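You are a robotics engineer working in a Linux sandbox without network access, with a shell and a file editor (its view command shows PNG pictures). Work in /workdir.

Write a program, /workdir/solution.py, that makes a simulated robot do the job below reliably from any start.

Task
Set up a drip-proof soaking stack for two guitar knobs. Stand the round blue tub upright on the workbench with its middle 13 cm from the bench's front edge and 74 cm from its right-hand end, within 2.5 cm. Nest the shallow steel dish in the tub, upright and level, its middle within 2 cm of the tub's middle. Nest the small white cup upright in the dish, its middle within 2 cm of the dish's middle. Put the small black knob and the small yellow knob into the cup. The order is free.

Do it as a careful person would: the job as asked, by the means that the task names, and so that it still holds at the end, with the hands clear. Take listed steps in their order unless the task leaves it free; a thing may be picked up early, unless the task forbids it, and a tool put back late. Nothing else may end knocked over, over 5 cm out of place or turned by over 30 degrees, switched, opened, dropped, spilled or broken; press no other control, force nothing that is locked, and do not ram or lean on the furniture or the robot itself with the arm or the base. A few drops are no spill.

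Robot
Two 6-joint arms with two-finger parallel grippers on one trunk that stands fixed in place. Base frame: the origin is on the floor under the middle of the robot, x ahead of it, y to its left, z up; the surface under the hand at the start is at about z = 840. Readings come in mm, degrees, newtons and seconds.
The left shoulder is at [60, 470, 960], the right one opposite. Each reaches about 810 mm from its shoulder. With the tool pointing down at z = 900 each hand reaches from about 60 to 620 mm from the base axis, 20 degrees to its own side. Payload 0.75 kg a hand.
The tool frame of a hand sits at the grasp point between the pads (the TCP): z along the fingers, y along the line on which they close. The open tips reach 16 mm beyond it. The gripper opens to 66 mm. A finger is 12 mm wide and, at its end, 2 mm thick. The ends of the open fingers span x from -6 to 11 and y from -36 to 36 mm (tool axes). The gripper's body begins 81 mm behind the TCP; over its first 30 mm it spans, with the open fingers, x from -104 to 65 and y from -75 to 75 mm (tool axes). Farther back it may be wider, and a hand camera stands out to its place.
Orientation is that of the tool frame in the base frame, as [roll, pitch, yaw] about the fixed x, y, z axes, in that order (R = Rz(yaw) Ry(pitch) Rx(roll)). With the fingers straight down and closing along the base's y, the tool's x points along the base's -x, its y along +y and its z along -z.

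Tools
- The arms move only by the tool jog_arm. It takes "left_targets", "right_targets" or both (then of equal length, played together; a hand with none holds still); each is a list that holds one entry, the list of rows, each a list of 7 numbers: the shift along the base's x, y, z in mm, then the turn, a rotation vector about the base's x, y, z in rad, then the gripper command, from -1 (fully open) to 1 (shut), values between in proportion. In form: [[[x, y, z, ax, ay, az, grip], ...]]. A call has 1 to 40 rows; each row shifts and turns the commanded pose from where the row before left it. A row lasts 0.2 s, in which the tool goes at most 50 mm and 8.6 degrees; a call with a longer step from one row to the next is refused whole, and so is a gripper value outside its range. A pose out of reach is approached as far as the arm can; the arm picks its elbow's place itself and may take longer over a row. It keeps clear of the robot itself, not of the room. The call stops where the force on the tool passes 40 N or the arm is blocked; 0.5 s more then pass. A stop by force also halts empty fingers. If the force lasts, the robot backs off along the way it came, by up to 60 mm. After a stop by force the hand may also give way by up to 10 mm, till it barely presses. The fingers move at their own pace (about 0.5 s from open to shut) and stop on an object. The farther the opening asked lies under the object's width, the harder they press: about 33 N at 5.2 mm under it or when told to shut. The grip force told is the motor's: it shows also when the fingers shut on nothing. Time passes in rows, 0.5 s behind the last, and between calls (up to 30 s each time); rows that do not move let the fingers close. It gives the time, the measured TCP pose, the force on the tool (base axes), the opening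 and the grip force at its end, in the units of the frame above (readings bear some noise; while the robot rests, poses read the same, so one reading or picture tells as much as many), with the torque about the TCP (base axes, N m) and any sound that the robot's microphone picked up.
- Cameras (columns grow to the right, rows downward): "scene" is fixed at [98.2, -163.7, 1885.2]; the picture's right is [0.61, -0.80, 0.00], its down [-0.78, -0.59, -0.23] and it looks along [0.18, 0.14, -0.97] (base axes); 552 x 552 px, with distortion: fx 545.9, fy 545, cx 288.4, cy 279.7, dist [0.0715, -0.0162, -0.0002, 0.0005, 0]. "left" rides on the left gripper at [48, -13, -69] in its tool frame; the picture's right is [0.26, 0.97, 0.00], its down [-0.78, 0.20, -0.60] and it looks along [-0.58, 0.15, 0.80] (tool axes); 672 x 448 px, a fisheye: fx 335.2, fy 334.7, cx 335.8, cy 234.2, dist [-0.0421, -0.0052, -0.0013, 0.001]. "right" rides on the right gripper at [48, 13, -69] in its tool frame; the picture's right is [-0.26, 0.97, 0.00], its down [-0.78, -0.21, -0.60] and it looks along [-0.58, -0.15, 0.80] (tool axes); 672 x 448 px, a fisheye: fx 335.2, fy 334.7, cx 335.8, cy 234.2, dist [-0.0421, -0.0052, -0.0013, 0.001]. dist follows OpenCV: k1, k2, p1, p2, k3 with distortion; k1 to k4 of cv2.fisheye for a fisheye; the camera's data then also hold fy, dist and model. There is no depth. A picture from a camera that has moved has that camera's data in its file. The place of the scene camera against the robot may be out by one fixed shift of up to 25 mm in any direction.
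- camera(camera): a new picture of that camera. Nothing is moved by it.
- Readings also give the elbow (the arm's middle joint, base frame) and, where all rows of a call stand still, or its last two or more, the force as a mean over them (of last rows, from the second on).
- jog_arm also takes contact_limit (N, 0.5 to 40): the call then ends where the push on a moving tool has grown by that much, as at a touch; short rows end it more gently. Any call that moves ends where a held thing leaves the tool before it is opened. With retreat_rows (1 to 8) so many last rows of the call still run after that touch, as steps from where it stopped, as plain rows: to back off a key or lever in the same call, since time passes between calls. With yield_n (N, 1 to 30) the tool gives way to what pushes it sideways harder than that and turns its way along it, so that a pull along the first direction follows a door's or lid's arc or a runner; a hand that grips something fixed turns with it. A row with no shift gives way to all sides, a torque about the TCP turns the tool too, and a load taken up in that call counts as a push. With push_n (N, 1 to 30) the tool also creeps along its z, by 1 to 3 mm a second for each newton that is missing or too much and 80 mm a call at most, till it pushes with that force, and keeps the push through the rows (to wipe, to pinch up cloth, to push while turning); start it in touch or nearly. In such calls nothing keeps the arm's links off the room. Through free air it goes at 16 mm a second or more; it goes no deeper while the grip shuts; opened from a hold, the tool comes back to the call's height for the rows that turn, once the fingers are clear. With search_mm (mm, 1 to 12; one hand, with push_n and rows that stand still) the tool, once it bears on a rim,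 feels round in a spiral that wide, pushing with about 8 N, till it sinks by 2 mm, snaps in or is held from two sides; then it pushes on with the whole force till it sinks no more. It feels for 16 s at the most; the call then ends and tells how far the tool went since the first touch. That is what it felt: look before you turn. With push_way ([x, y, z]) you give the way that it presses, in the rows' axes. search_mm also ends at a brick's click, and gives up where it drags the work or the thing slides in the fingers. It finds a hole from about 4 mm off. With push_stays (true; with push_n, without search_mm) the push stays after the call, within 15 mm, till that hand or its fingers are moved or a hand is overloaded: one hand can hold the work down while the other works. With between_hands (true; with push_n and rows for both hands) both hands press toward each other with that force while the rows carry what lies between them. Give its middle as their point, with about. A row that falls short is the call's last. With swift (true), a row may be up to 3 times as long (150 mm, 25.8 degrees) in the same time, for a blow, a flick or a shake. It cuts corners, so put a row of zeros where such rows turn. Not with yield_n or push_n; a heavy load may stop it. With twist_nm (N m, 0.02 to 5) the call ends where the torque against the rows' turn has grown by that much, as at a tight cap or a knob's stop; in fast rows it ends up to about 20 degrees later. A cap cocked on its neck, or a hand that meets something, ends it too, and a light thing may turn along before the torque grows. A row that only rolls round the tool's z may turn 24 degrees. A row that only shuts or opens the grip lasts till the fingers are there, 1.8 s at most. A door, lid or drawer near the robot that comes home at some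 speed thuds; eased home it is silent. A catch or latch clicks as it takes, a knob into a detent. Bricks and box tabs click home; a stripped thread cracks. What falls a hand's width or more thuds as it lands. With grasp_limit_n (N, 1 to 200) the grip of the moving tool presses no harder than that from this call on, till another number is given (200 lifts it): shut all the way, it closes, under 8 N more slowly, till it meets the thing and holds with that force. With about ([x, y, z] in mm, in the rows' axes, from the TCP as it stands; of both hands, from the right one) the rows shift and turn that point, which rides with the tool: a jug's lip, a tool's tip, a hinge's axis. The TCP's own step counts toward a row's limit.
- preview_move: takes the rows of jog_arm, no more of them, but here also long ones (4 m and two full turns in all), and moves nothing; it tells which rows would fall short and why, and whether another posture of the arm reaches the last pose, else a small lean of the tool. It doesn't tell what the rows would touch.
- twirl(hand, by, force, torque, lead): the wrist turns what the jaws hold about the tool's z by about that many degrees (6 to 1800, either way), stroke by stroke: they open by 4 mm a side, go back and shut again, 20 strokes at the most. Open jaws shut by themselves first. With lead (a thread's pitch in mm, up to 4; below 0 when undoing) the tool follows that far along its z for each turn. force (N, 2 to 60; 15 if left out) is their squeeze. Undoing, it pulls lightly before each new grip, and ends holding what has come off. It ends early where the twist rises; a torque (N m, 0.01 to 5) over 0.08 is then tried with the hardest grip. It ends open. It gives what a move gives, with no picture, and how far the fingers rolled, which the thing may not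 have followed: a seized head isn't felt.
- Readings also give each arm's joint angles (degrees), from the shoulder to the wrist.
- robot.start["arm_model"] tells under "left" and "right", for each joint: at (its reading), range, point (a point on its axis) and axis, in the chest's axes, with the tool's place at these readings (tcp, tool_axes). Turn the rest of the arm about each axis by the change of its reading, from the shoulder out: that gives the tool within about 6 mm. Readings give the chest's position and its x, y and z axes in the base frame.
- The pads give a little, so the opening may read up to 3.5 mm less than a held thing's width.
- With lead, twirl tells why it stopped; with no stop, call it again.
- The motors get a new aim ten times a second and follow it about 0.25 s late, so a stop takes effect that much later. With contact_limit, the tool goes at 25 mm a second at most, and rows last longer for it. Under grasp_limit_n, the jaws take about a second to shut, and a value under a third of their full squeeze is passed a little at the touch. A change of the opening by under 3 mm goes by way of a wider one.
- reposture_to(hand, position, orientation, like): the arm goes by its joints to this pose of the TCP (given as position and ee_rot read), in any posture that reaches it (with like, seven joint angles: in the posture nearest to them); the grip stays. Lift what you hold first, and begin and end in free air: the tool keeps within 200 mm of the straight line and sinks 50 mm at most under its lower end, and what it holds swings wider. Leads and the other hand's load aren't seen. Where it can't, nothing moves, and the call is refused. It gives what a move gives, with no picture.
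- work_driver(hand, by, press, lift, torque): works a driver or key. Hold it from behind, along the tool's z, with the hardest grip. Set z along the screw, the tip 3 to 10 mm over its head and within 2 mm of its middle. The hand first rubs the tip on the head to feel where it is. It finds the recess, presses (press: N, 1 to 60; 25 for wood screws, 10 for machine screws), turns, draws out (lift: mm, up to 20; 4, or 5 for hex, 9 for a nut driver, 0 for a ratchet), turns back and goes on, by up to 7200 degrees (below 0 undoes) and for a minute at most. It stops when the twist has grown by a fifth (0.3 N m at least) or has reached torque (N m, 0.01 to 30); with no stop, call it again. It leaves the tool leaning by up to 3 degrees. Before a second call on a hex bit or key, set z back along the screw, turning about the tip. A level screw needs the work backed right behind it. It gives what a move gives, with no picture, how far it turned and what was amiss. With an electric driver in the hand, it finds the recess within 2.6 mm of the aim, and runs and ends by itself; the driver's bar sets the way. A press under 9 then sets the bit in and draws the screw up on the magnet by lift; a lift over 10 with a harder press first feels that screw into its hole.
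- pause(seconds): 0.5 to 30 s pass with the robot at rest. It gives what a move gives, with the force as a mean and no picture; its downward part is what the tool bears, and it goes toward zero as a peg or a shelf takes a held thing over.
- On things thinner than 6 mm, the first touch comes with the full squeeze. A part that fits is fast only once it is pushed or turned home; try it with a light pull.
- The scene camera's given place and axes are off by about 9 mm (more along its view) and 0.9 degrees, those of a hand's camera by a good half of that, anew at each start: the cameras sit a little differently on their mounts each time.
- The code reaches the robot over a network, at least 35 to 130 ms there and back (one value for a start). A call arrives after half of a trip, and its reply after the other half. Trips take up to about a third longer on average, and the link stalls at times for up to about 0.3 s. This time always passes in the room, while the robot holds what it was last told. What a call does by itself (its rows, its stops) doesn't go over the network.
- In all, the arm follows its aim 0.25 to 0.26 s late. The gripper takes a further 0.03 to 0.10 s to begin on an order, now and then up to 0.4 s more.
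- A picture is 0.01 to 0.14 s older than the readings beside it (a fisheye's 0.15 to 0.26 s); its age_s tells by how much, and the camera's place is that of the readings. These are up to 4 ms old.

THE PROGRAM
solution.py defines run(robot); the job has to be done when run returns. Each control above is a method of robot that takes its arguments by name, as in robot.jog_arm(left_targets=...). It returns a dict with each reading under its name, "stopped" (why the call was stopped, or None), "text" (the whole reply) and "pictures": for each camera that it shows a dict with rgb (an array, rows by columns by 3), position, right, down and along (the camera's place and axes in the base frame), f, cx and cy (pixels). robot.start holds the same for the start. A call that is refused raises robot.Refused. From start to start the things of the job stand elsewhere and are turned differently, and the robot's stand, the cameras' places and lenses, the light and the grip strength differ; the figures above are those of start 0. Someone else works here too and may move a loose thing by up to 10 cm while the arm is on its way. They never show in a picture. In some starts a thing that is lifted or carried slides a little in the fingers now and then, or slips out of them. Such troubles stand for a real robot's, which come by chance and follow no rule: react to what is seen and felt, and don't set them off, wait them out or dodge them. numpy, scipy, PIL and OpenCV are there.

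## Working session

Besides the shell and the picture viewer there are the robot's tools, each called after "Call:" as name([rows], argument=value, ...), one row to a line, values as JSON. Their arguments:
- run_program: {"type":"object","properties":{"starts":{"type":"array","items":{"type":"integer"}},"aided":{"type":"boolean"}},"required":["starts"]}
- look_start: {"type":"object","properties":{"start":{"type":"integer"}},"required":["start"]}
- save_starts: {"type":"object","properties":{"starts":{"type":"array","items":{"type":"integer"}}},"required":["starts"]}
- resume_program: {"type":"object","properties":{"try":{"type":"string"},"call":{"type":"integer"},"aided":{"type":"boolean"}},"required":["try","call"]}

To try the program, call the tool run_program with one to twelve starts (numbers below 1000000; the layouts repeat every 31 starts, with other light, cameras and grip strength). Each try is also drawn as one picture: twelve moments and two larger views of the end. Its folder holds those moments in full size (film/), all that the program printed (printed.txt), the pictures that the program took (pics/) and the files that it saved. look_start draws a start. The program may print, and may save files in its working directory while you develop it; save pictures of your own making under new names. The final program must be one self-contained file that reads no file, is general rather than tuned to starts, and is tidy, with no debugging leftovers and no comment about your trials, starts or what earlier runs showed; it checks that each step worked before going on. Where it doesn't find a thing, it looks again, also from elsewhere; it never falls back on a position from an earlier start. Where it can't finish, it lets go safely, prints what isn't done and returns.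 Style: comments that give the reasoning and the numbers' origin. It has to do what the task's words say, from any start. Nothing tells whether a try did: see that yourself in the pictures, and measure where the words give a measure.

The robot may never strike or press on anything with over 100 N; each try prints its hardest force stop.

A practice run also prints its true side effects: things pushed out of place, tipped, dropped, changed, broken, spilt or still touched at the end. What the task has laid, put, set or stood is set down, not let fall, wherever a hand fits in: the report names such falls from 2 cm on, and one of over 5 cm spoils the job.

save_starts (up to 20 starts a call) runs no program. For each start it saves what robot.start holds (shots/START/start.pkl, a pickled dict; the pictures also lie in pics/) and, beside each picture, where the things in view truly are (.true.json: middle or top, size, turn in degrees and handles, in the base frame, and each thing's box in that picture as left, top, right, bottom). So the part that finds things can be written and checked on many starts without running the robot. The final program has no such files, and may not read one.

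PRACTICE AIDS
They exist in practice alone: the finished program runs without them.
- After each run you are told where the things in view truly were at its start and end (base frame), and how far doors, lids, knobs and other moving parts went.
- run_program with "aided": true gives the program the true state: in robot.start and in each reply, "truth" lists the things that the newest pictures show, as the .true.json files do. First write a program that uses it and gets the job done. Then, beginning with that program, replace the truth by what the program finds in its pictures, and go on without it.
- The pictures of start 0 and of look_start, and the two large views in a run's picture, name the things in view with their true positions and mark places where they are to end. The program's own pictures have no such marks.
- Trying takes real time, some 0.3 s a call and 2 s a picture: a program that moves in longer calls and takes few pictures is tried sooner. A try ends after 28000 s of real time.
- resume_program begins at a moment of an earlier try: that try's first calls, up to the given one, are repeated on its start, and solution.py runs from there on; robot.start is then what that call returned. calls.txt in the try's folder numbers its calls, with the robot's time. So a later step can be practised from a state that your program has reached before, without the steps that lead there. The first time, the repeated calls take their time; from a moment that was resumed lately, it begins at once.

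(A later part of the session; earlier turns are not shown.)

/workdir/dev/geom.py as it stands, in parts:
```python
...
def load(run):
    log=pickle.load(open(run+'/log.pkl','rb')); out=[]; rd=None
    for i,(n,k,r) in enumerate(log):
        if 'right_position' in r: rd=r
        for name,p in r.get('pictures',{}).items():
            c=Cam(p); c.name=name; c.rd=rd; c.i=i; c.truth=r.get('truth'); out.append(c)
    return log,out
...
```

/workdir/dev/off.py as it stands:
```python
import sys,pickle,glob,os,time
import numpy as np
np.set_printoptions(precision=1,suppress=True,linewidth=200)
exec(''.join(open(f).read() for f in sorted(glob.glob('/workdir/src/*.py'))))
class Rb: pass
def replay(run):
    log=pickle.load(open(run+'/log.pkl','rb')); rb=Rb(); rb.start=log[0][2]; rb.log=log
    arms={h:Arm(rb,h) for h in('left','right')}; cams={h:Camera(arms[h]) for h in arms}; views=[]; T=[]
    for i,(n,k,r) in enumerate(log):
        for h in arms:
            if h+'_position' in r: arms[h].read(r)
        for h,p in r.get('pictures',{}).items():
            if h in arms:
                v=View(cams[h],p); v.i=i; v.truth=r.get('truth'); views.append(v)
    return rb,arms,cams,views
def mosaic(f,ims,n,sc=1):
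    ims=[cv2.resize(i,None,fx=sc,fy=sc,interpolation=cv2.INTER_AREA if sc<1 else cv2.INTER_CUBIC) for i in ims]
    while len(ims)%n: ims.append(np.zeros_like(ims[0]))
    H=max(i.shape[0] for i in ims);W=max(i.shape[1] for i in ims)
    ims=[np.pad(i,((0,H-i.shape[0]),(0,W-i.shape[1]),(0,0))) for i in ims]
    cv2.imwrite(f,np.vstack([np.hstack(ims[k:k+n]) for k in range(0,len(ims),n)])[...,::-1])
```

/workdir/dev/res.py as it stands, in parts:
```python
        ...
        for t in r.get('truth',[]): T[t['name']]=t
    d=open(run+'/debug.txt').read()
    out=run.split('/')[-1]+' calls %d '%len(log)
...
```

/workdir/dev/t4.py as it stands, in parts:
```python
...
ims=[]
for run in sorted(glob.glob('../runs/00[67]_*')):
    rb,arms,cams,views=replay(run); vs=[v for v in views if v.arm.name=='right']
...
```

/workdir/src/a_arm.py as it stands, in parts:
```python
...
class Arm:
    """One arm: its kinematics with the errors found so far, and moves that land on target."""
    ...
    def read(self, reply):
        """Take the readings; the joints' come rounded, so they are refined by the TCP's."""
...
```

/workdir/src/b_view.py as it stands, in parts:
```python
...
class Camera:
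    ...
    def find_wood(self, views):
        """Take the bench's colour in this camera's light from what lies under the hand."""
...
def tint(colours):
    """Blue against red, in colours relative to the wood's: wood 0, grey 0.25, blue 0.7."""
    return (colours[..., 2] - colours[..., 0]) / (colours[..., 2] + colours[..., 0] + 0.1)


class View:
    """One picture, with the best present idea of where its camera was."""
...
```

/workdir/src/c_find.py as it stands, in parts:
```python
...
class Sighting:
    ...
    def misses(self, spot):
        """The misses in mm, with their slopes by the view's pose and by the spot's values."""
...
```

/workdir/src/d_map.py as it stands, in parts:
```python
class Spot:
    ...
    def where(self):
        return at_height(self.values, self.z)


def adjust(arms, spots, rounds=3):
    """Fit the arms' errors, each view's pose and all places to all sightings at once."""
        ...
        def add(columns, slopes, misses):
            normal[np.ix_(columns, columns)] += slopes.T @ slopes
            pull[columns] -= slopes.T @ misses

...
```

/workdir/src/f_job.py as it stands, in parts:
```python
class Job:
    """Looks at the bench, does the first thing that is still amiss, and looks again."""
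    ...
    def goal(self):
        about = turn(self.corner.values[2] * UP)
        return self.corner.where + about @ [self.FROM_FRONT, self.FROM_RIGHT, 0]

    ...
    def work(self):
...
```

View /workdir/dev/m1.png

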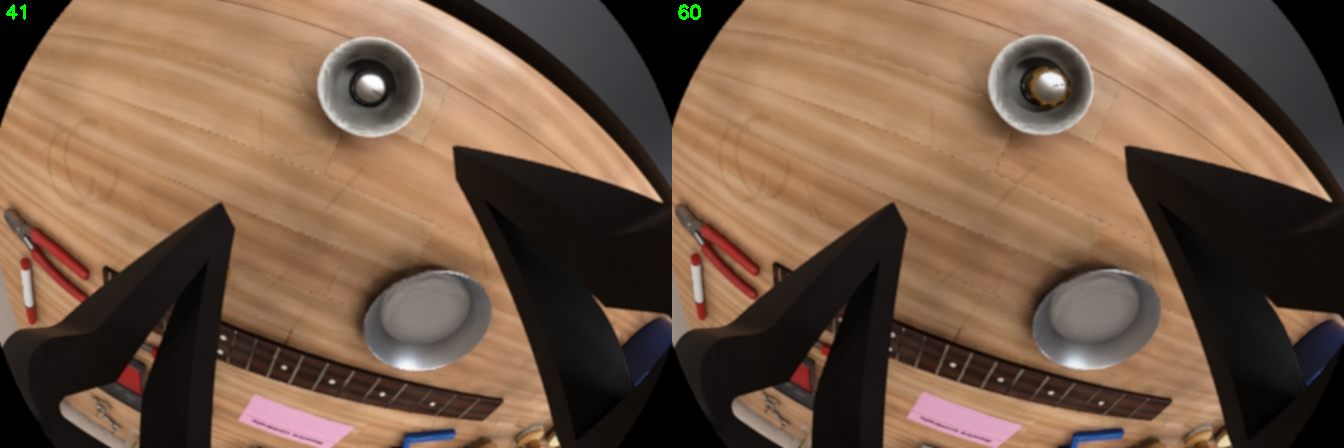

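```bash
cd /workdir/dev && export OMP_NUM_THREADS=1 OPENBLAS_NUM_THREADS=1 && cat > t5.py <<'E'
from off import *
import re
ims=[]
for run in ['009_start0','009_start2','009_start5','009_start8','009_start10','009_start11']:
    d=open('../runs/'+run+'/debug.txt').read()
    idx=[int(x) for x in re.findall(r'(\d+) +in cup',d)[:2]]
    rb,arms,cams,views=replay('../runs/'+run)
    own=[v for v in views if v.arm.name=='right'][:7]
    cams['right'].find_wood(own)
    for i in idx:
        v=[v for v in views if v.i==i][0]
        im=(v.picture/v.camera.wood)
        # locate the cup: brightest grey ring near top
        g=cv2.cvtColor(v.picture,cv2.COLOR_RGB2GRAY)
        c=cv2.HoughCircles(g,cv2.HOUGH_GRADIENT,1,200,param1=80,param2=20,minRadius=44,maxRadius=58)[0,0]
        crop=cv2.getRectSubPix(im.astype(np.float32),(110,110),(float(c[0]),float(c[1])))
        t=tint(crop)
        t2=(crop[...,2]-crop[...,0])/(crop[...,2]+crop[...,0]+0.04)
        yy,xx=np.mgrid[-55:55,-55:55]; r=np.hypot(xx,yy)
        wall=np.median(crop[(r>36)&(r<42)],0)
        inner=r<32
        print(run,i,'wall',wall.round(2).tolist(),round(float(tint(wall)),2),[int(((t<th)&inner).sum()) for th in (0.0,-0.1,-0.2,-0.3)],[int(((t<th)&inner&(crop[...,0]>0.15)).sum()) for th in (0.0,-0.1,-0.2,-0.3)], int(((crop.max(-1)<0.3*wall.max())&inner).sum()))
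        ims.append(np.clip(crop*v.camera.wood,0,255).astype(np.uint8))
        ims.append(cv2.applyColorMap(np.clip((t+0.5)*255,0,255).astype(np.uint8),cv2.COLORMAP_JET))
mosaic('m1.png',ims,8,1.8)
E
python t5.py
```

```text
009_start0 41 wall [0.5099999904632568, 0.6399999856948853, 0.8100000023841858] 0.21 [6, 0, 0, 0] [0, 0, 0, 0] 547
009_start0 60 wall [0.49000000953674316, 0.6200000047683716, 0.7799999713897705] 0.21 [689, 425, 227, 107] [660, 402, 207, 94] 238
009_start2 39 wall [0.5600000023841858, 0.6899999976158142, 0.8700000047683716] 0.2 [0, 0, 0, 0] [0, 0, 0, 0] 495
009_start2 59 wall [0.47999998927116394, 0.5899999737739563, 0.7400000095367432] 0.19 [758, 522, 242, 74] [758, 522, 242, 74] 231
009_start5 47 wall [0.6700000166893005, 0.8299999833106995, 1.0499999523162842] 0.21 [23, 5, 0, 0] [0, 0, 0, 0] 696
009_start5 70 wall [0.6600000262260437, 0.8100000023841858, 1.0299999713897705] 0.21 [691, 480, 229, 91] [691, 480, 229, 91] 447
009_start8 42 wall [0.5299999713897705, 0.6499999761581421, 0.8100000023841858] 0.2 [19, 2, 0, 0] [0, 0, 0, 0] 568
009_start8 64 wall [0.47999998927116394, 0.5899999737739563, 0.7200000286102295] 0.19 [726, 491, 252, 108] [662, 457, 239, 106] 410
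009_start10 41 wall [0.49000000953674316, 0.6100000143051147, 0.7599999904632568] 0.21 [0, 0, 0, 0] [0, 0, 0, 0] 557
009_start10 60 wall [0.44999998807907104, 0.550000011920929, 0.6899999976158142] 0.19 [694, 475, 255, 70] [658, 454, 242, 66] 370
009_start11 52 wall [0.699999988079071, 0.8700000047683716, 1.100000023841858] 0.21 [24, 1, 0, 0] [0, 0, 0, 0] 693
009_start11 71 wall [0.7099999785423279, 0.8899999856948853, 1.1200000047683716] 0.21 [631, 424, 225, 93] [576, 387, 201, 85] 456
```

View /workdir/dev/m1.png

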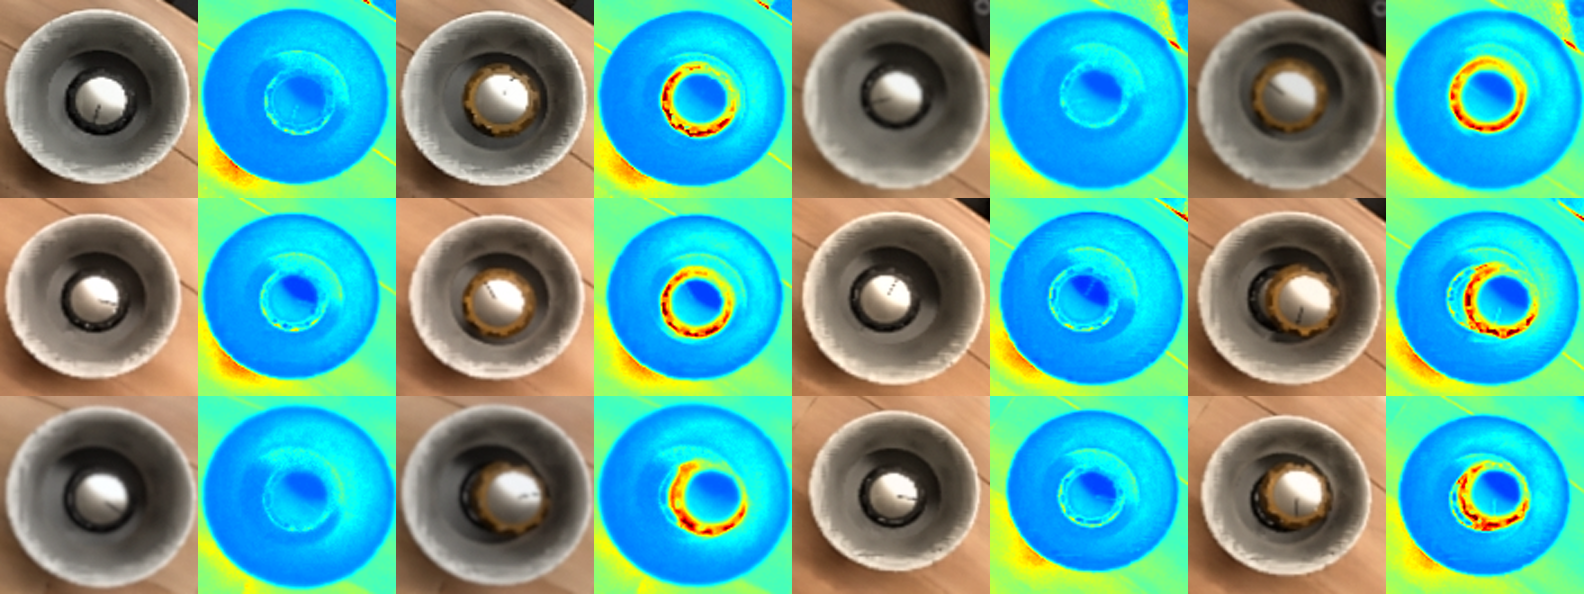

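```bash
cd /workdir && for r in 008_start1 009_start0 009_start2 009_start5 009_start8 009_start10 009_start11; do grep -E "^ *[0-9]+ (end|survey)" runs/$r/debug.txt | cut -c1-330; python - <<E
import pickle,numpy as np
log=pickle.load(open('runs/$r/log.pkl','rb')); T={}
for n,k,r in log:
    for t in r.get('truth',[]): T[t['name']]=t
print('   TRUE', T['workbench front edge'].get('top'), T['plastic tub']['centre'])
E
done; python - <<E
import pickle
log=pickle.load(open('/workdir/runs/009_start0/log.pkl','rb')); T={}
for n,k,r in log:
    for t in r.get('truth',[]): T[t['name']]=t
for k,v in T.items(): print(k,{a:b for a,b in v.items() if a not in('name','box')})
E
```

```text
146 end [329.5 -14.5 840. ] [('tub', array([334.7, -16.7, 840. ])), ('dish', array([339.3, -18.4, 844. ])), ('cup', array([341.8, -18.4, 848. ])), ('black knob', None), ('yellow knob', None)]
   TRUE [325.0, -20.0, 840.0] [335.0, -17.0, 875.0]
 20 survey [378.8 -17.1 840. ] [('tub', (array([366. , 184.6]), 'llll')), ('dis', (array([ 398., -207.]), 'rrrrl')), ('cup', (array([ 294.1, -214.6]), 'rrrrl')), ('bla', (array([ 358.2, -419.3]), 'rrrr')), ('yel', (array([ 392.3, -338.9]), 'rrrr'))]
160 end [378.5 -12.6 840. ] [('tub', array([381.9,  -8.4, 840. ])), ('dish', array([377.8,  -8.2, 844. ])), ('cup', array([380.5,  -7.3, 848. ])), ('black knob', None), ('yellow knob', None)]
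   TRUE [375.0, -20.0, 840.0] [384.0, -10.0, 875.0]
 21 survey [378.8  37.5 840. ] [('tub', (array([359.4, 383.2]), 'lll')), ('dis', (array([ 441.1, -174.8]), 'rrrl')), ('cup', (array([ 278.7, -253.2]), 'rrrrr')), ('bla', (array([ 310.2, -357.8]), 'rrr')), ('yel', (array([ 413.6, -298. ]), 'rrrrr'))]
569 end [377.4  47.  840. ] [('tub', array([377.1,  48.2, 840. ])), ('dish', array([ 438.1, -171.9,  840. ])), ('cup', array([ 278.3, -249.4,  840. ])), ('black knob', None), ('yellow knob', None)]
   TRUE [375.0, 30.0, 840.0] [382.0, 50.0, 875.0]
 21 survey [379.2 -14.6 840. ] [('tub', (array([367.6, 329. ]), 'lll')), ('dis', (array([ 424. , -237.1]), 'rrrrrl')), ('cup', (array([ 317.9, -193.1]), 'rrrrl')), ('bla', (array([ 333.8, -402.3]), 'rrrr')), ('yel', (array([ 495.4, -335.4]), 'rrrr'))]
158 end [379.3 -10.6 840. ] [('tub', array([374.2, -11.6, 840. ])), ('dish', array([371.8, -10.8, 844. ])), ('cup', array([375.1,  -9.1, 848. ])), ('black knob', None), ('yellow knob', None)]
   TRUE [375.0, -20.0, 840.0] [375.0, -12.0, 875.0]
 21 survey [378.   34.1 840. ] [('tub', (array([326.5, 326.7]), 'lll')), ('dis', (array([ 413.8, -212. ]), 'rrrrl')), ('cup', (array([ 295.3, -198. ]), 'rrrl')), ('bla', (array([ 263.4, -315.5]), 'r')), ('yel', (array([ 392.6, -318.8]), 'rrrr'))]
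133 end [378.1  36.2 840. ] [('tub', array([381.8,  41.2, 840. ])), ('dish', array([383.6,  38.3, 844. ])), ('cup', array([384.4,  42.1, 848. ])), ('black knob', None), ('yellow knob', None)]
   TRUE [375.0, 30.0, 840.0] [384.0, 43.0, 875.0]
 20 survey [326.3 -12.7 840. ] [('tub', (array([381.8, 194.5]), 'llll')), ('dis', (array([ 402.3, -196.5]), 'rrrr')), ('cup', (array([ 265.5, -312.8]), 'rrrr')), ('bla', (array([ 242.9, -403.5]), 'rrrr')), ('yel', (array([ 437.1, -365.7]), 'rrr'))]
602 end [324.4  -4.4 840. ] [('tub', array([379.9, 194.2, 840. ])), ('dish', array([ 398.5, -195.3,  840. ])), ('cup', array([ 265. , -309.2,  840. ])), ('black knob', None), ('yellow knob', None)]
   TRUE [325.0, -20.0, 840.0] [385.0, 196.0, 875.0]
 21 survey [332.  -18.7 840. ] [('tub', (array([302.4, 268. ]), 'll')), ('dis', (array([ 399.2, -302. ]), 'rrrrr')), ('cup', (array([ 272.9, -225.5]), 'rrrrr')), ('bla', (array([ 234.9, -365.5]), 'rr')), ('yel', (array([ 377.8, -398.7]), 'rrrr'))]
157 end [329.8 -14.4 840. ] [('tub', array([325.4, -19.9, 840. ])), ('dish', array([326.7, -16.2, 844. ])), ('cup', array([327.5, -14.3, 848. ])), ('black knob', None), ('yellow knob', None)]
   TRUE [325.0, -20.0, 840.0] [325.0, -18.0, 875.0]
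plastic tub {'centre': [384.0, -10.0, 875.0], 'size': [200.0, 195.0, 71.0], 'yaw': -1.0, 'tilt': 0, 'foot_top_z': [840.0, 911.0]}
workbench front edge {'top': [375.0, -20.0, 840.0], 'size': [1400.0, 240.0], 'yaw': -90.0}
steel parts dish {'centre': [379.0, -10.0, 856.0], 'size': [104.0, 101.0, 23.0], 'yaw': 92.0, 'tilt': 0, 'foot_top_z': [844.0, 867.0]}
floor tub {'top': [384.0, -10.0, 844.0], 'size': [125.0, 125.0], 'yaw': -1.0}
dosing cup {'centre': [380.0, -12.0, 876.0], 'size': [50.0, 49.0, 55.0], 'yaw': -156.0, 'tilt': 0, 'foot_top_z': [848.0, 903.0]}
parts dish {'top': [379.0, -10.0, 848.0], 'size': [60.0, 60.0], 'yaw': 92.0}
spare knob {'centre': [380.0, -10.0, 858.0], 'size': [22.0, 22.0, 13.0], 'yaw': -67.0, 'tilt': 0, 'foot_top_z': [852.0, 865.0]}
masking tape scrap {'centre': [645.0, 445.0, 841.0], 'corners': [[677.0, 464.0, 840.0], [658.0, 479.0, 840.0], [613.0, 426.0, 840.0], [632.0, 410.0, 840.0]], 'top_z': 842.0}
spare fretboard {'centre': [570.0, -260.0, 843.0], 'size': [460.0, 56.0, 7.0], 'yaw': -88.0, 'tilt': 0, 'foot_top_z': [840.0, 847.0]}
cross screwdriver {'centre': [570.0, 300.0, 852.0], 'size': [163.0, 27.0, 25.0], 'yaw': -86.0, 'tilt': 0, 'foot_top_z': [840.0, 865.0], 'handles': [[567.0, 345.0, 852.0]]}
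fret file {'centre': [638.0, -430.0, 845.0], 'size': [160.0, 16.0, 11.0], 'yaw': -86.0, 'tilt': 0, 'foot_top_z': [840.0, 851.0]}
ground wire {'centre': [697.0, 314.0, 886.0], 'moves': 'turns', 'axis': [-1.0, 0.0, 0.0], 'pivot': [695.0, 350.0, 881.0], 'now': 3.9, 'shut_open': [0.0, 12.0]}
pliers {'centre': [572.0, -600.0, 848.0], 'size': [173.0, 40.0, 16.0], 'yaw': -100.0, 'tilt': 1, 'foot_top_z': [838.0, 857.0], 'handles': [[587.0, -561.0, 847.0]]}
wiring jig {'centre': [690.0, 315.0, 860.0], 'size': [140.0, 80.0, 40.0], 'yaw': -90.0, 'tilt': 0, 'foot_top_z': [840.0, 880.0]}
string winder {'centre': [652.0, -79.0, 848.0], 'size': [84.0, 55.0, 16.0], 'yaw': -65.0, 'tilt': 0, 'foot_top_z': [840.0, 856.0]}
job card {'centre': [685.0, -240.0, 840.0], 'corners': [[727.0, -179.0, 841.0], [651.0, -174.0, 840.0], [643.0, -301.0, 840.0], [718.0, -306.0, 840.0]], 'top_z': 841.0}
fret brush {'centre': [665.0, 10.0, 857.0], 'size': [95.0, 36.0, 34.0], 'yaw': -20.0, 'tilt': 0, 'foot_top_z': [840.0, 874.0]}
rubber stamp {'centre': [720.0, -370.0, 879.0], 'size': [62.0, 32.0, 78.0], 'yaw': -90.0, 'tilt': 0, 'foot_top_z': [840.0, 918.0], 'handles': [[720.0, -370.0, 901.0]]}
marker pen {'centre': [690.0, -660.0, 849.0], 'size': [135.0, 20.0, 18.0], 'yaw': -10.0, 'tilt': 0, 'foot_top_z': [840.0, 858.0]}
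polish tin {'centre': [590.0, 180.0, 850.0], 'size': [74.0, 72.0, 20.0], 'yaw': -90.0, 'tilt': 0, 'foot_top_z': [840.0, 860.0]}
felt polishing pad {'centre': [610.0, 100.0, 863.0], 'size': [48.0, 47.0, 47.0], 'yaw': -90.0, 'tilt': 0, 'foot_top_z': [840.0, 887.0]}
used potentiometer {'centre': [716.0, 62.0, 854.0], 'size': [24.0, 31.0, 28.0], 'yaw': 20.0, 'tilt': 0, 'foot_top_z': [840.0, 868.0]}
wire clipping {'centre': [624.0, 370.0, 841.0], 'size': [33.0, 7.0, 2.0], 'yaw': -70.0, 'tilt': 0, 'foot_top_z': [840.0, 842.0]}
top tool cabinet drawer {'centre': [429.0, -320.0, 627.0], 'handles': [[268.0, -320.0, 662.0]], 'moves': 'slides', 'axis': [-1.0, 0.0, 0.0], 'now': 0.0, 'shut_open': [0.0, 365.0]}
second tool cabinet drawer {'centre': [429.0, -320.0, 541.0], 'handles': [[268.0, -320.0, 576.0]], 'moves': 'slides', 'axis': [-1.0, 0.0, 0.0], 'now': 0.0, 'shut_open': [0.0, 365.0]}
```

```bash
cd /workdir/dev && export OMP_NUM_THREADS=1 OPENBLAS_NUM_THREADS=1 && cat > rep.py <<'E'
"""Replays a logged run through the present source (the calls must match in kind)."""
import sys,pickle,glob,numpy as np
np.set_printoptions(precision=1,suppress=True,linewidth=200)
exec(''.join(open(f).read() for f in sorted(glob.glob('/workdir/src/*.py'))))
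class End(Exception): pass
class Fake:
    class Refused(Exception): pass
    def __init__(s,run,upto=10**9):
        s.log=pickle.load(open(run+'/log.pkl','rb')); s.start=s.log[0][2]; s.i=0; s.upto=upto; s.T={}
    def __getattr__(s,name):
        def call(**k):
            s.i+=1
            if s.i>=len(s.log) or s.i>s.upto or s.log[s.i][0]!=name: raise End(s.i)
            for t in s.log[s.i][2].get('truth',[]): s.T[t['name']]=t
            return s.log[s.i][2]
        return call
def replay_job(run,upto=10**9):
    rb=Fake(run,upto); job=Job(rb)
    try: job.work()
    except End as e: pass
    return rb,job
E
cat > t6.py <<'E'
from rep import *
for run,upto in [(a.split(':')[0],int(a.split(':')[1])) for a in sys.argv[1:]]:
    rb,job=replay_job('../runs/'+run,upto)
    g=np.array(rb.T['workbench front edge']['top'])
    print(run,rb.i,'goal-true',job.goal()-g,'turn',np.degrees(job.corner.values[2]).round(2))
    e=job.right.errors; print('  right',np.degrees(e[:10]),e[10:13],np.degrees(e[13:15]),e[15:20],np.degrees(e[20:]))
    for s in job.corner.sightings:
        m=s.misses(job.corner.values)[0]
        print('   ',s.view.arm.name,s.normals[0],'cam',s.view.position,'at',s.where,'len',round(s.quality),'miss',m[[0,5,-1]],'verr',s.view.errors[:3],np.degrees(s.view.errors[3:]).round(2).tolist())
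E
time python t6.py 009_start2:21 009_start2:300 009_start10:20 009_start10:300
```

```text
009_start2 22 goal-true [3.8 7.5 0. ] turn 0.25
  right [-0.4 -0.7 -0.2  2.2  0.7 -0.1  0.2  0.   0.   0.1] [ 2.6  2.1 -2.9] [0.2 0.3] [-1.6 -0.7 -0.  -0.  -0. ] [ 0.1 -0.  -0. ]
    right [1. 0.] cam [ 265.  -167.  1190.1] at [ 250.9 -378.5  840. ] len 466 miss [-0.6 -0.2  0. ] verr [-0.1 -0.1 -0. ] [-0.01, 0.04, -0.01]
    right [1. 0.] cam [ 352.7 -171.6 1124.9] at [ 250.4 -365.4  840. ] len 116 miss [-0.5 -0.3 -0.1] verr [ 0.  -0.  -0.1] [-0.01, -0.01, -0.03]
    right [1. 0.] cam [ 319.2 -299.1 1103.3] at [ 250.3 -112.7  840. ] len 142 miss [0.2 0.4 0. ] verr [-0. -0.  0.] [0.0, -0.0, 0.02]
    right [1. 0.] cam [ 317.9 -484.  1110.8] at [ 250.6 -345.3  840. ] len 174 miss [ 0.  -0.2 -0.2] verr [ 0.   0.1 -0. ] [0.02, -0.02, -0.01]
    right [1. 0.] cam [ 285.1 -315.3 1138. ] at [ 250.8 -379.   840. ] len 622 miss [ 0.3 -0.2 -0.1] verr [0.1 0.1 0. ] [0.02, -0.04, -0.01]
    right [1. 0.] cam [ 320.5 -639.5 1145.7] at [ 252.3 -638.8  840. ] len 129 miss [0.8 0.6 0.4] verr [-0.1  0.   0. ] [-0.0, 0.03, 0.0]
    right [1. 0.] cam [ 354.9 -548.6 1117. ] at [ 251.1 -606.3  840. ] len 196 miss [-0.2 -0.5 -0.2] verr [ 0. -0. -0.] [-0.0, 0.0, 0.03]
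    left [1. 0.] cam [ 331.9  114.7 1170.6] at [248.3 269.4 840. ] len 172 miss [ 1.5 -0.2 -0. ] verr [-0.  0.  0.] [0.01, -0.0, -0.01]
    left [1. 0.] cam [ 283.3  258.7 1188.7] at [248.2 144.2 840. ] len 297 miss [-0.3 -0.1  0. ] verr [-0. -0.  0.] [-0.01, -0.01, -0.01]
    left [1. 0.] cam [ 288.3   67.4 1119. ] at [ 249.8 -110.1  840. ] len 160 miss [-0.7 -0.5 -0.4] verr [ 0. -0. -0.] [0.01, 0.0, 0.0]
    left [1. 0.] cam [ 323.2  442.1 1179.5] at [248.  132.2 840. ] len 172 miss [-0.7 -0.7 -0.1] verr [-0.  0. -0.] [0.01, -0.0, 0.02]
    right [0. 1.] cam [ 320.5 -639.5 1145.7] at [ 485.7 -703.2  840. ] len 466 miss [ 0.5 -0.3 -0.2] verr [-0.1  0.   0. ] [-0.0, 0.03, 0.0]
    right [0. 1.] cam [ 354.9 -548.6 1117. ] at [ 442.7 -703.5  840. ] len 265 miss [ 0.6 -0.1 -0.2] verr [ 0. -0. -0.] [-0.0, 0.0, 0.03]
the yellow knob was not found
the yellow knob was not found
the yellow knob was not found
the yellow knob was not found
the yellow knob was not found
the yellow knob was not found
the yellow knob was not found
the yellow knob was not found
009_start2 301 goal-true [ 2.3 14.9  0. ] turn 0.4
  right [-0.4 -0.6 -0.7  2.2  0.8 -0.1  0.5 -0.1  0.   0.5] [ 3.7  6.6 -1.3] [0.4 0.7] [-5.5 -4.9 -0.2  0.1 -0.1] [ 0.1 -0.  -0. ]
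    right [1. 0.] cam [ 265.5 -165.8 1187.1] at [ 250.9 -378.5  840. ] len 466 miss [-0.7 -0.2  0.1] verr [ 0.  -0.1  0.1] [-0.06, -0.02, 0.0]
    right [1. 0.] cam [ 352.2 -169.8 1122. ] at [ 250.4 -365.4  840. ] len 116 miss [-0.5 -0.2 -0.1] verr [ 0.1 -0.2  0. ] [-0.05, -0.05, -0.03]
    right [1. 0.] cam [ 319.3 -296.3 1101.2] at [ 250.3 -112.7  840. ] len 142 miss [ 0.   0.2 -0.3] verr [ 0.1 -0.  -0. ] [-0.02, -0.02, -0.0]
    right [1. 0.] cam [ 318.5 -480.1 1108.6] at [ 250.6 -345.3  840. ] len 174 miss [ 0.1 -0.2 -0.3] verr [ 0.   0.1 -0. ] [0.02, -0.01, -0.01]
    right [1. 0.] cam [ 285.4 -312.5 1135.7] at [ 250.8 -379.   840. ] len 622 miss [ 0.3 -0.   0.1] verr [ 0.1 -0.1  0. ] [-0.02, -0.03, -0.01]
    right [1. 0.] cam [ 320.9 -634.  1141. ] at [ 252.3 -638.8  840. ] len 129 miss [0.5 0.4 0.2] verr [-0.  0.  0.] [0.0, 0.02, 0.0]
    right [1. 0.] cam [ 355.5 -544.  1113.8] at [ 251.1 -606.3  840. ] len 196 miss [-0.  -0.3  0.1] verr [ 0. -0. -0.] [-0.0, -0.0, 0.01]
    left [1. 0.] cam [ 330.   112.6 1171.1] at [248.3 269.4 840. ] len 172 miss [ 1.6 -0.1  0.1] verr [-0. -0. -0.] [-0.03, 0.01, -0.01]
    left [1. 0.] cam [ 281.2  255.8 1188.6] at [248.2 144.2 840. ] len 297 miss [-0.2  0.   0.1] verr [-0. -0. -0.] [-0.02, -0.01, -0.01]
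    left [1. 0.] cam [ 287.    65.4 1119.9] at [ 249.8 -110.1  840. ] len 160 miss [-1.  -0.8 -0.7] verr [ 0.   0.  -0.1] [0.04, 0.01, 0.01]
    left [1. 0.] cam [ 320.5  437.9 1179.3] at [248.  132.2 840. ] len 172 miss [-0.2 -0.1  0.2] verr [ 0.  0. -0.] [-0.0, -0.01, -0.01]
    right [0. 1.] cam [ 320.9 -634.  1141. ] at [ 485.7 -703.2  840. ] len 466 miss [ 0.4 -0.3 -0.2] verr [-0.  0.  0.] [0.0, 0.02, 0.0]
    right [0. 1.] cam [ 355.5 -544.  1113.8] at [ 442.7 -703.5  840. ] len 265 miss [ 0.5 -0.1  0.2] verr [ 0. -0. -0.] [-0.0, -0.0, 0.01]
009_start10 21 goal-true [1.3 7.3 0. ] turn -0.27
  right [ 0.5 -0.5  0.4 -2.2  3.4 -1.9  0.1  0.1 -0.1 -0. ] [7.3 8.3 0.4] [-0.3  0. ] [-1.5 -0.2 -0.2 -0.   0. ] [-0.  -0.5 -0.1]
    right [1. 0.] cam [ 239.5 -294.2 1246.9] at [ 194.9 -567.7  840. ] len 375 miss [ 1.4  0.6 -0.3] verr [-0.  0.  0.] [0.01, 0.01, -0.05]
    right [1. 0.] cam [ 345.9 -168.9 1111.7] at [ 195.3 -380.5  840. ] len 286 miss [-0.3 -0.5 -0.4] verr [ 0.  -0.2  0. ] [-0.04, -0.02, -0.03]
    right [1. 0.] cam [ 325.5 -305.3 1104.2] at [ 196.4 -176.   840. ] len 166 miss [-0.2 -0.2 -1. ] verr [-0.1  0.  -0.1] [-0.0, 0.03, 0.01]
    right [1. 0.] cam [ 316.7 -488.2 1112.1] at [ 195.3 -333.9  840. ] len 218 miss [ 0.3 -0.  -0.7] verr [0.1 0.1 0. ] [0.01, -0.03, -0.02]
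    right [1. 0.] cam [ 279.6 -317.  1138.7] at [ 195.8 -453.   840. ] len 482 miss [ 1.  -0.8  1.6] verr [0.1 0.  0. ] [0.03, -0.02, 0.1]
    right [1. 0.] cam [ 311.7 -632.8 1151.5] at [ 193.8 -683.8  840. ] len 143 miss [ 0.4  0.4 -0.1] verr [-0.1  0.   0. ] [0.01, 0.03, 0.01]
    right [1. 0.] cam [ 347.9 -537.8 1114.4] at [ 193.4 -633.2  840. ] len 242 miss [-0.   0.  -0.5] verr [ 0.  0. -0.] [-0.01, -0.01, -0.01]
    left [1. 0.] cam [ 248.6  452.8 1231.9] at [201.1 587.7 840. ] len 133 miss [1.9 0.3 0.4] verr [-0. -0.  0.] [-0.03, 0.01, 0.0]
    left [1. 0.] cam [ 329.8  117.2 1169.9] at [198.5 251.3 840. ] len 260 miss [-0.5 -0.4 -0.5] verr [ 0.1 -0.  -0. ] [0.01, -0.03, -0.0]
    left [1. 0.] cam [ 279.2  261.7 1189.7] at [199.7 428.1 840. ] len 514 miss [ 0.3 -0.6  0.2] verr [ 0.   0.1 -0. ] [0.02, -0.0, 0.01]
    left [1. 0.] cam [ 289.3   76.6 1118.7] at [ 197.1 -140.8  840. ] len 190 miss [0.3 0.4 0.6] verr [-0.1  0.   0. ] [-0.0, 0.02, -0.0]
    left [1. 0.] cam [ 323.4  448.6 1177.3] at [199.3 379.7 840. ] len 125 miss [-0.4 -0.4 -0.2] verr [ 0.  0. -0.] [0.01, -0.02, -0.0]
    right [0. 1.] cam [ 239.5 -294.2 1246.9] at [ 337.9 -755.   840. ] len 282 miss [ 0.5 -0.1 -0.3] verr [-0.  0.  0.] [0.01, 0.01, -0.05]
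    right [0. 1.] cam [ 311.7 -632.8 1151.5] at [ 455.1 -756.4  840. ] len 523 miss [ 0.5 -0.2  0.2] verr [-0.1  0.   0. ] [0.01, 0.03, 0.01]
    right [0. 1.] cam [ 347.9 -537.8 1114.4] at [ 297.  -755.3  840. ] len 209 miss [ 0.3 -0.1 -0.1] verr [ 0.  0. -0.] [-0.01, -0.01, -0.01]
the yellow knob was not found
the yellow knob was not found
the yellow knob was not found
the yellow knob was not found
the yellow knob was not found
the yellow knob was not found
the yellow knob was not found
the yellow knob was not found
009_start10 301 goal-true [-0.5 14.2  0. ] turn -0.26
  right [ 0.4 -0.3 -0.9 -2.1  3.9 -1.8  0.3  0.7  0.3  0.1] [ 8.3 11.2  2.5] [-0.3  0.6] [-5.5 -4.8 -0.9  0.5 -0. ] [-0.1 -0.4 -0.1]
    right [1. 0.] cam [ 242.  -292.4 1243.6] at [ 194.9 -567.7  840. ] len 375 miss [ 0.8  0.3 -0.3] verr [ 0.1 -0.   0. ] [-0.03, -0.06, -0.06]
    right [1. 0.] cam [ 346.7 -168.7 1108.2] at [ 195.3 -380.5  840. ] len 286 miss [-0.5 -0.6 -0.2] verr [ 0.  -0.2  0.1] [-0.06, -0.06, -0.02]
    right [1. 0.] cam [ 325.6 -303.1 1102. ] at [ 196.4 -176.   840. ] len 166 miss [-0.9 -0.8 -1.2] verr [ 0.   0.1 -0. ] [0.04, -0.03, 0.02]
    right [1. 0.] cam [ 317.  -484.5 1110.4] at [ 195.3 -333.9  840. ] len 218 miss [-0.3 -0.4 -0.6] verr [ 0.1  0.  -0. ] [0.02, -0.06, 0.03]
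    right [1. 0.] cam [ 281.1 -314.8 1136.7] at [ 195.8 -453.   840. ] len 482 miss [ 0.7 -0.8  2.1] verr [0.1 0.  0.1] [0.03, -0.05, 0.11]
    right [1. 0.] cam [ 312.9 -627.4 1148.6] at [ 193.8 -683.8  840. ] len 143 miss [0.7 0.8 0.5] verr [-0.1  0.   0.1] [0.0, 0.05, 0.01]
    right [1. 0.] cam [ 349.1 -534.5 1112.3] at [ 193.4 -633.2  840. ] len 242 miss [0.6 0.8 0.4] verr [-0.1  0.1 -0. ] [0.02, 0.02, -0.02]
    left [1. 0.] cam [ 248.5  449.9 1234.1] at [201.1 587.7 840. ] len 133 miss [1.9 0.3 0.4] verr [-0.  0.  0.] [-0.02, 0.01, 0.01]
    left [1. 0.] cam [ 327.3  114.1 1169.9] at [198.5 251.3 840. ] len 260 miss [-0.4 -0.3 -0.7] verr [ 0.  0. -0.] [0.01, -0.02, -0.01]
    left [1. 0.] cam [ 278.   258.5 1190.7] at [199.7 428.1 840. ] len 514 miss [ 0.3 -0.5  0.5] verr [-0.   0.1 -0. ] [0.02, 0.0, 0.02]
    left [1. 0.] cam [ 286.4   73.4 1118.6] at [ 197.1 -140.8  840. ] len 190 miss [-0.1 -0.   0.1] verr [-0.  0.  0.] [0.0, 0.0, 0.01]
    left [1. 0.] cam [ 323.   445.  1179.6] at [199.3 379.7 840. ] len 125 miss [-0.2 -0.4 -0.3] verr [ 0.  0. -0.] [-0.01, -0.01, -0.0]
    right [0. 1.] cam [ 242.  -292.4 1243.6] at [ 337.9 -755.   840. ] len 282 miss [0.3 0.7 1.8] verr [ 0.1 -0.   0. ] [-0.03, -0.06, -0.06]
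    right [0. 1.] cam [ 312.9 -627.4 1148.6] at [ 455.1 -756.4  840. ] len 523 miss [ 0.5 -0.   0.5] verr [-0.1  0.   0.1] [0.0, 0.05, 0.01]
    right [0. 1.] cam [ 349.1 -534.5 1112.3] at [ 297.  -755.3  840. ] len 209 miss [-0.4 -0.6 -0.3] verr [-0.1  0.1 -0. ] [0.02, 0.02, -0.02]
real	6m9.171s
user	6m2.981s
sys	0m15.754s
```

```bash
cd /workdir/dev && export OMP_NUM_THREADS=1 OPENBLAS_NUM_THREADS=1 && mkdir -p cache && cat > t7.py <<'E'
from rep import *
for a in sys.argv[1:]:
    run,upto=a.split(':')
    rb,job=replay_job('../runs/'+run,int(upto))
    for sp in job.spots:
        for s in sp.sightings: s.view.picture=None; s.view.clear=None
    for arm in job.arms: arm.robot=None
    job.robot=None
    pickle.dump((job,rb.T),open('cache/%s.pkl'%run,'wb'))
    print(run,rb.i,flush=True)
E
(python t7.py 009_start0:999 009_start5:999 009_start2:200 > /tmp/a.txt 2>&1 &  python t7.py 009_start8:999 009_start11:999 009_start10:200 > /tmp/b.txt 2>&1; wait); grep -v "not found" /tmp/a.txt /tmp/b.txt
```

```text
/tmp/a.txt:009_start0 160
/tmp/a.txt:the black knob has been moved
/tmp/a.txt:009_start5 158
/tmp/a.txt:009_start2 201
/tmp/b.txt:009_start8 133
/tmp/b.txt:the black knob slipped out of the fingers
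/tmp/b.txt:009_start11 157
/tmp/b.txt:009_start10 201
```

```bash
cd /workdir/dev && export OMP_NUM_THREADS=1 OPENBLAS_NUM_THREADS=1 && cat > t8.py <<'E'
from rep import *
for link in (2.0,0.7,0.1):
  Arm.SPREAD[15:17]=link
  print('link',link)
  for f in sorted(glob.glob('cache/*.pkl')):
    job,T=pickle.load(open(f,'rb'))
    adjust(job.arms,job.spots,5)
    g=np.array(T['workbench front edge']['top']); tub=np.array(T['plastic tub']['centre'])
    res={}
    for sp in job.spots[1:]:
        for s in sp.sightings:
            if s.radius: res.setdefault(s.radius,[]).append(s.misses(sp.values)[0].mean())
    ve=np.array([s.view.errors for sp in job.spots for s in sp.sightings])
    print('  ',f[10:-4],'bias',((tub-g)-(job.tub.spot.where-job.goal()))[:2],'links',job.right.errors[15:17],job.left.errors[15:17],'z',job.right.errors[12].round(1),{k:(round(float(np.mean(v)),2),len(v)) for k,v in res.items()},'verr',(np.sqrt((ve**2).mean(0))/View.SPREAD).round(2).tolist())
E
python t8.py
```

```text
link 2.0
   start0 bias [5.6 5.8] links [-1.9 -2.2] [-0.5 -0. ] z -0.2 {98.5: (-0.06, 14), 51.5: (0.27, 24), 25.0: (0.24, 23)} verr [0.19, 0.2, 0.1, 0.17, 0.17, 0.16]
   start10 bias [ 4.2 15.5] links [-5.1 -3.9] [-0.1  0.1] z 2.1 {98.5: (0.04, 16), 51.5: (-0.06, 47), 25.0: (0.2, 43)} verr [0.17, 0.26, 0.12, 0.21, 0.22, 0.22]
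   start11 bias [4.4 7.5] links [-2.8 -2.1] [-0.5  0.5] z 1.1 {98.5: (-0.12, 10), 51.5: (0.44, 20), 25.0: (0.1, 15)} verr [0.23, 0.24, 0.1, 0.17, 0.17, 0.12]
   start2 bias [ 6.8 18.9] links [-5.  -4.1] [-0.1  0.7] z -1.2 {98.5: (0.03, 15), 51.5: (-0.11, 38), 25.0: (0.37, 50)} verr [0.21, 0.27, 0.14, 0.2, 0.2, 0.16]
   start5 bias [5.  8.9] links [-2.5 -1.3] [-0.2 -0.3] z -0.8 {98.5: (-0.23, 11), 51.5: (0.47, 19), 25.0: (0.36, 15)} verr [0.22, 0.17, 0.15, 0.16, 0.18, 0.13]
   start8 bias [5.3 8. ] links [-2.4 -1.2] [-0.8 -0. ] z -0.2 {98.5: (-0.01, 9), 51.5: (0.46, 17), 25.0: (0.25, 14)} verr [0.19, 0.23, 0.15, 0.23, 0.17, 0.13]
link 0.7
   start0 bias [5.2 3.6] links [-0.5 -0.6] [-0.1 -0. ] z -0.9 {98.5: (-0.01, 14), 51.5: (0.36, 24), 25.0: (0.3, 23)} verr [0.2, 0.21, 0.1, 0.18, 0.18, 0.17]
   start10 bias [ 4. 12.] links [-2.  -0.7] [-0.  0.] z 0.7 {98.5: (0.05, 16), 51.5: (0.15, 47), 25.0: (0.34, 43)} verr [0.17, 0.31, 0.14, 0.24, 0.2, 0.23]
   start11 bias [3.9 4.6] links [-0.7 -0.5] [-0.1  0.1] z -0.1 {98.5: (-0.04, 10), 51.5: (0.56, 20), 25.0: (0.19, 15)} verr [0.23, 0.26, 0.11, 0.2, 0.17, 0.14]
   start2 bias [ 6.9 15.6] links [-1.4 -0.9] [-0.   0.1] z -3.4 {98.5: (0.03, 15), 51.5: (0.04, 38), 25.0: (0.51, 50)} verr [0.23, 0.32, 0.19, 0.24, 0.23, 0.17]
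   start5 bias [4.6 7.1] links [-0.7 -0.3] [-0. -0.] z -1.7 {98.5: (-0.16, 11), 51.5: (0.58, 19), 25.0: (0.42, 15)} verr [0.24, 0.19, 0.15, 0.16, 0.19, 0.13]
   start8 bias [4.8 6. ] links [-0.7 -0.2] [-0.1 -0. ] z -1.4 {98.5: (0.06, 9), 51.5: (0.56, 17), 25.0: (0.33, 14)} verr [0.21, 0.24, 0.16, 0.23, 0.19, 0.14]
link 0.1
   start0 bias [5.1 2.9] links [-0. -0.] [-0. -0.] z -1.1 {98.5: (0.0, 14), 51.5: (0.39, 24), 25.0: (0.33, 23)} verr [0.21, 0.22, 0.11, 0.18, 0.18, 0.17]
   start10 bias [ 3.8 10.2] links [-0.1 -0. ] [-0.  0.] z -0.2 {98.5: (0.05, 16), 51.5: (0.28, 47), 25.0: (0.43, 43)} verr [0.19, 0.36, 0.14, 0.29, 0.21, 0.24]
   start11 bias [3.8 3.6] links [-0. -0.] [-0.  0.] z -0.5 {98.5: (-0.01, 10), 51.5: (0.61, 20), 25.0: (0.22, 15)} verr [0.24, 0.26, 0.12, 0.21, 0.18, 0.14]
   start2 bias [ 6.9 14.4] links [-0. -0.] [-0.  0.] z -4.2 {98.5: (0.04, 15), 51.5: (0.1, 38), 25.0: (0.55, 50)} verr [0.25, 0.34, 0.2, 0.26, 0.24, 0.17]
   start5 bias [4.5 6.4] links [-0. -0.] [-0. -0.] z -2.0 {98.5: (-0.13, 11), 51.5: (0.62, 19), 25.0: (0.45, 15)} verr [0.26, 0.2, 0.15, 0.17, 0.19, 0.14]
   start8 bias [4.7 5.4] links [-0. -0.] [-0. -0.] z -1.8 {98.5: (0.08, 9), 51.5: (0.59, 17), 25.0: (0.35, 14)} verr [0.22, 0.25, 0.16, 0.23, 0.19, 0.14]
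```

```bash
cd /workdir/dev && export OMP_NUM_THREADS=1 OPENBLAS_NUM_THREADS=1 && cat > t8.py <<'E'
from rep import *
N={98.5:'plastic tub',51.5:'steel parts dish',25.0:'dosing cup',0.0:'spare knob'}
for link in (0.1,):
  Arm.SPREAD[15:17]=link
  for f in sorted(glob.glob('cache/*.pkl')):
    job,T=pickle.load(open(f,'rb'))
    log=pickle.load(open('../runs/'+f[6:-4]+'/log.pkl','rb'))
    allT={}
    for n,k,r in log:
        for t in r.get('truth',[]):
            if 'centre' in t: allT.setdefault(t['name'],set()).add(tuple(t['centre'][:2]))
    adjust(job.arms,job.spots,5)
    g=np.array(T['workbench front edge']['top'])
    print(f,'corner err',(job.corner.where-(g-[130,740,0]))[:2],'turn',np.degrees(job.corner.values[2]).round(2))
    e=job.right.errors; print('    right',np.degrees(e[:10]),e[10:13],np.degrees(e[13:15]),e[15:20],np.degrees(e[20:]))
    out=[]
    for sp in job.spots[1:]:
        if len(sp.sightings)>1:
            c=np.array(list(allT[N[sp.sightings[0].radius]])); d=sp.where[:2]-c; k=np.linalg.norm(d,axis=1).argmin()
            out.append((c[k][1],'%s %s err %s %s'%(N[sp.sightings[0].radius][:7],c[k],d[k],{h:sum(s.view.arm.name[0]==h for s in sp.sightings) for h in 'lr'})))
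    for o in sorted(out): print('     ',o[1])
E
python t8.py
```

```text
cache/009_start0.pkl corner err [2.7 5.7] turn -0.06
    right [ 0.7 -0.8  0.4 -2.1  1.  -1.1  0.5  0.1  0.2 -0.2] [ 3.4  6.7 -1.1] [-0.3 -0.2] [-0.  -0.  -0.2 -0.1 -0. ] [ 0.3 -0.6 -0. ]
      spare k [ 359. -422.] err [-1.8  3.7] {'l': 0, 'r': 5}
      spare k [ 395. -341.] err [-3.1  3.1] {'l': 0, 'r': 7}
      dosing  [ 295. -215.] err [-1.   1.3] {'l': 1, 'r': 5}
      dosing  [ 295. -215.] err [-1.4  2.1] {'l': 0, 'r': 2}
      dosing  [ 295. -215.] err [-1.9  2.3] {'l': 1, 'r': 12}
      steel p [ 398. -209.] err [-0.5  2.7] {'l': 2, 'r': 18}
      dosing  [380. -10.] err [0.9 3.8] {'l': 0, 'r': 2}
      plastic [383. -10.] err [-0.7  1.4] {'l': 0, 'r': 2}
      steel p [379. -10.] err [-0.6  2.9] {'l': 0, 'r': 2}
      steel p [379. -10.] err [-0.9  2.9] {'l': 0, 'r': 2}
      plastic [385.  -7.] err [-2.6 -0.3] {'l': 0, 'r': 4}
      plastic [367. 184.] err [-1.4 -0.3] {'l': 8, 'r': 0}
cache/009_start10.pkl corner err [-4.5  9.7] turn -0.29
    right [ 0.5 -1.3 -0.4 -2.1  3.9 -1.7  1.   0.7  0.2 -0.2] [ 6.7  9.3 -0.2] [-0.3  0.7] [-0.1 -0.  -0.3  0.4  0.2] [-0.1 -0.4 -0.1]
      spare k [ 247. -409.] err [-6.1  6.9] {'l': 0, 'r': 5}
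      spare k [ 444. -372.] err [-7.7  7.1] {'l': 0, 'r': 4}
      dosing  [ 271. -318.] err [-6.   7.1] {'l': 0, 'r': 36}
      dosing  [ 271. -318.] err [-6.1  7.3] {'l': 0, 'r': 2}
      dosing  [ 271. -318.] err [-6.6  7.1] {'l': 0, 'r': 5}
      steel p [ 408. -200.] err [-7.9  4.2] {'l': 4, 'r': 43}
      plastic [385. 196.] err [-4.6 -1.1] {'l': 16, 'r': 0}
cache/009_start11.pkl corner err [6.  2.7] turn 0.11
    right [-0.2 -1.5  1.   1.3 -1.  -4.   0.6  0.1  0.1 -0.2] [ 1.9 -0.2 -0.5] [0.  0.2] [-0.  -0.  -0.2 -0.1  0. ] [ 0.1 -0.9 -0.2]
      spare k [ 259. -430.] err [-1.1  0.7] {'l': 0, 'r': 2}
      spare k [ 378. -396.] err [ 0.1 -0.1] {'l': 0, 'r': 7}
      spare k [ 233. -364.] err [ 0.7 -0.2] {'l': 0, 'r': 3}
      steel p [ 399. -299.] err [-0.6  0. ] {'l': 0, 'r': 14}
      dosing  [ 272. -224.] err [-0.1  0.4] {'l': 0, 'r': 7}
      dosing  [ 272. -224.] err [0.1 0. ] {'l': 0, 'r': 4}
      dosing  [ 272. -224.] err [0.3 0.1] {'l': 0, 'r': 2}
      steel p [322. -25.] err [ 0.5 -0.8] {'l': 1, 'r': 1}
      plastic [327. -22.] err [-0.3 -1.7] {'l': 0, 'r': 2}
      plastic [325. -19.] err [0.8 0.3] {'l': 0, 'r': 3}
      steel p [326. -15.] err [0.4 0.2] {'l': 0, 'r': 2}
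      steel p [327. -15.] err [ 0.1 -0.1] {'l': 0, 'r': 2}
      dosing  [326. -14.] err [1.9 1. ] {'l': 0, 'r': 2}
      plastic [299. 268.] err [ 0.1 -0.2] {'l': 3, 'r': 0}
cache/009_start2.pkl corner err [7.3 9. ] turn 0.35
    right [-0.3 -1.7 -0.3  2.2  0.8 -0.1  1.2  0.  -0.1  0.2] [ 1.8  3.8 -4.2] [0.4 0.7] [-0.  -0.   0.   0.1 -0. ] [ 0.1 -0.   0. ]
      spare k [ 310. -362.] err [-0.4  6.6] {'l': 0, 'r': 4}
      spare k [ 416. -301.] err [-2.8  5.7] {'l': 0, 'r': 8}
      dosing  [ 279. -256.] err [-0.2  5.7] {'l': 0, 'r': 2}
      dosing  [ 279. -256.] err [-0.4  5.4] {'l': 0, 'r': 41}
      dosing  [ 279. -256.] err [-0.5  5.4] {'l': 0, 'r': 7}
      steel p [ 443. -177.] err [-3.3  4.4] {'l': 5, 'r': 33}
      plastic [362. 387.] err [-4.2 -4.6] {'l': 15, 'r': 0}
cache/009_start5.pkl corner err [3.8 7.7] turn -0.04
    right [ 0.8 -0.9  0.2 -2.4 -0.1 -2.4  0.5 -0.1  0.1 -0. ] [-1.   6.1 -2. ] [0.2 0.3] [-0.  -0.  -0.  -0.1  0. ] [ 0.  -0.5 -0.1]
      spare k [ 387. -410.] err [-2.4  3.4] {'l': 0, 'r': 2}
      spare k [ 335. -405.] err [-1.2  3.5] {'l': 0, 'r': 4}
      spare k [ 497. -338.] err [-0.3  3.6] {'l': 0, 'r': 7}
      steel p [ 423. -238.] err [1.3 2.1] {'l': 1, 'r': 14}
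      dosing  [ 319. -194.] err [-0.5  1.4] {'l': 0, 'r': 2}
      dosing  [ 319. -194.] err [-0.9  2. ] {'l': 1, 'r': 5}
      dosing  [ 319. -194.] err [0.2 0.9] {'l': 0, 'r': 5}
      plastic [369. -17.] err [-0.2 -0.6] {'l': 1, 'r': 1}
      plastic [375. -12.] err [-0.3  1.1] {'l': 0, 'r': 3}
      dosing  [371. -10.] err [4.5 1.6] {'l': 0, 'r': 2}
      steel p [373. -10.] err [-0.4 -0.4] {'l': 0, 'r': 2}
      steel p [373. -10.] err [-0.7 -0.2] {'l': 0, 'r': 2}
      plastic [378.  -9.] err [-0.5  1.3] {'l': 0, 'r': 2}
      plastic [368. 330.] err [-0.5 -1. ] {'l': 4, 'r': 0}
cache/009_start8.pkl corner err [4.9 4.5] turn 0.15
    right [-0.4 -0.7  0.2  2.   1.2  2.1  0.3  0.   0.3  0. ] [ 4.4 -0.3 -1.8] [0.2 0. ] [-0.  -0.  -0.3  0.  -0. ] [-0.1 -0.5  0.1]
      spare k [ 394. -319.] err [-1.1  0.8] {'l': 0, 'r': 7}
      spare k [ 263. -317.] err [-0.7  0.7] {'l': 0, 'r': 2}
      steel p [ 416. -212.] err [-2.   0.6] {'l': 1, 'r': 12}
      dosing  [ 297. -198.] err [-1.5  0.4] {'l': 1, 'r': 4}
      dosing  [ 294. -195.] err [0.2 0.6] {'l': 0, 'r': 2}
      dosing  [ 295. -194.] err [-1.2  0.2] {'l': 0, 'r': 5}
      steel p [385.  39.] err [-1.   0.5] {'l': 0, 'r': 2}
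      steel p [385.  39.] err [-1.   0.5] {'l': 0, 'r': 2}
      dosing  [385.  41.] err [-0.2  2.4] {'l': 0, 'r': 2}
      plastic [384.  43.] err [-1.7 -0.6] {'l': 0, 'r': 3}
      plastic [385.  45.] err [0.  0.1] {'l': 0, 'r': 2}
      plastic [330. 331.] err [-3.3 -4. ] {'l': 4, 'r': 0}
```

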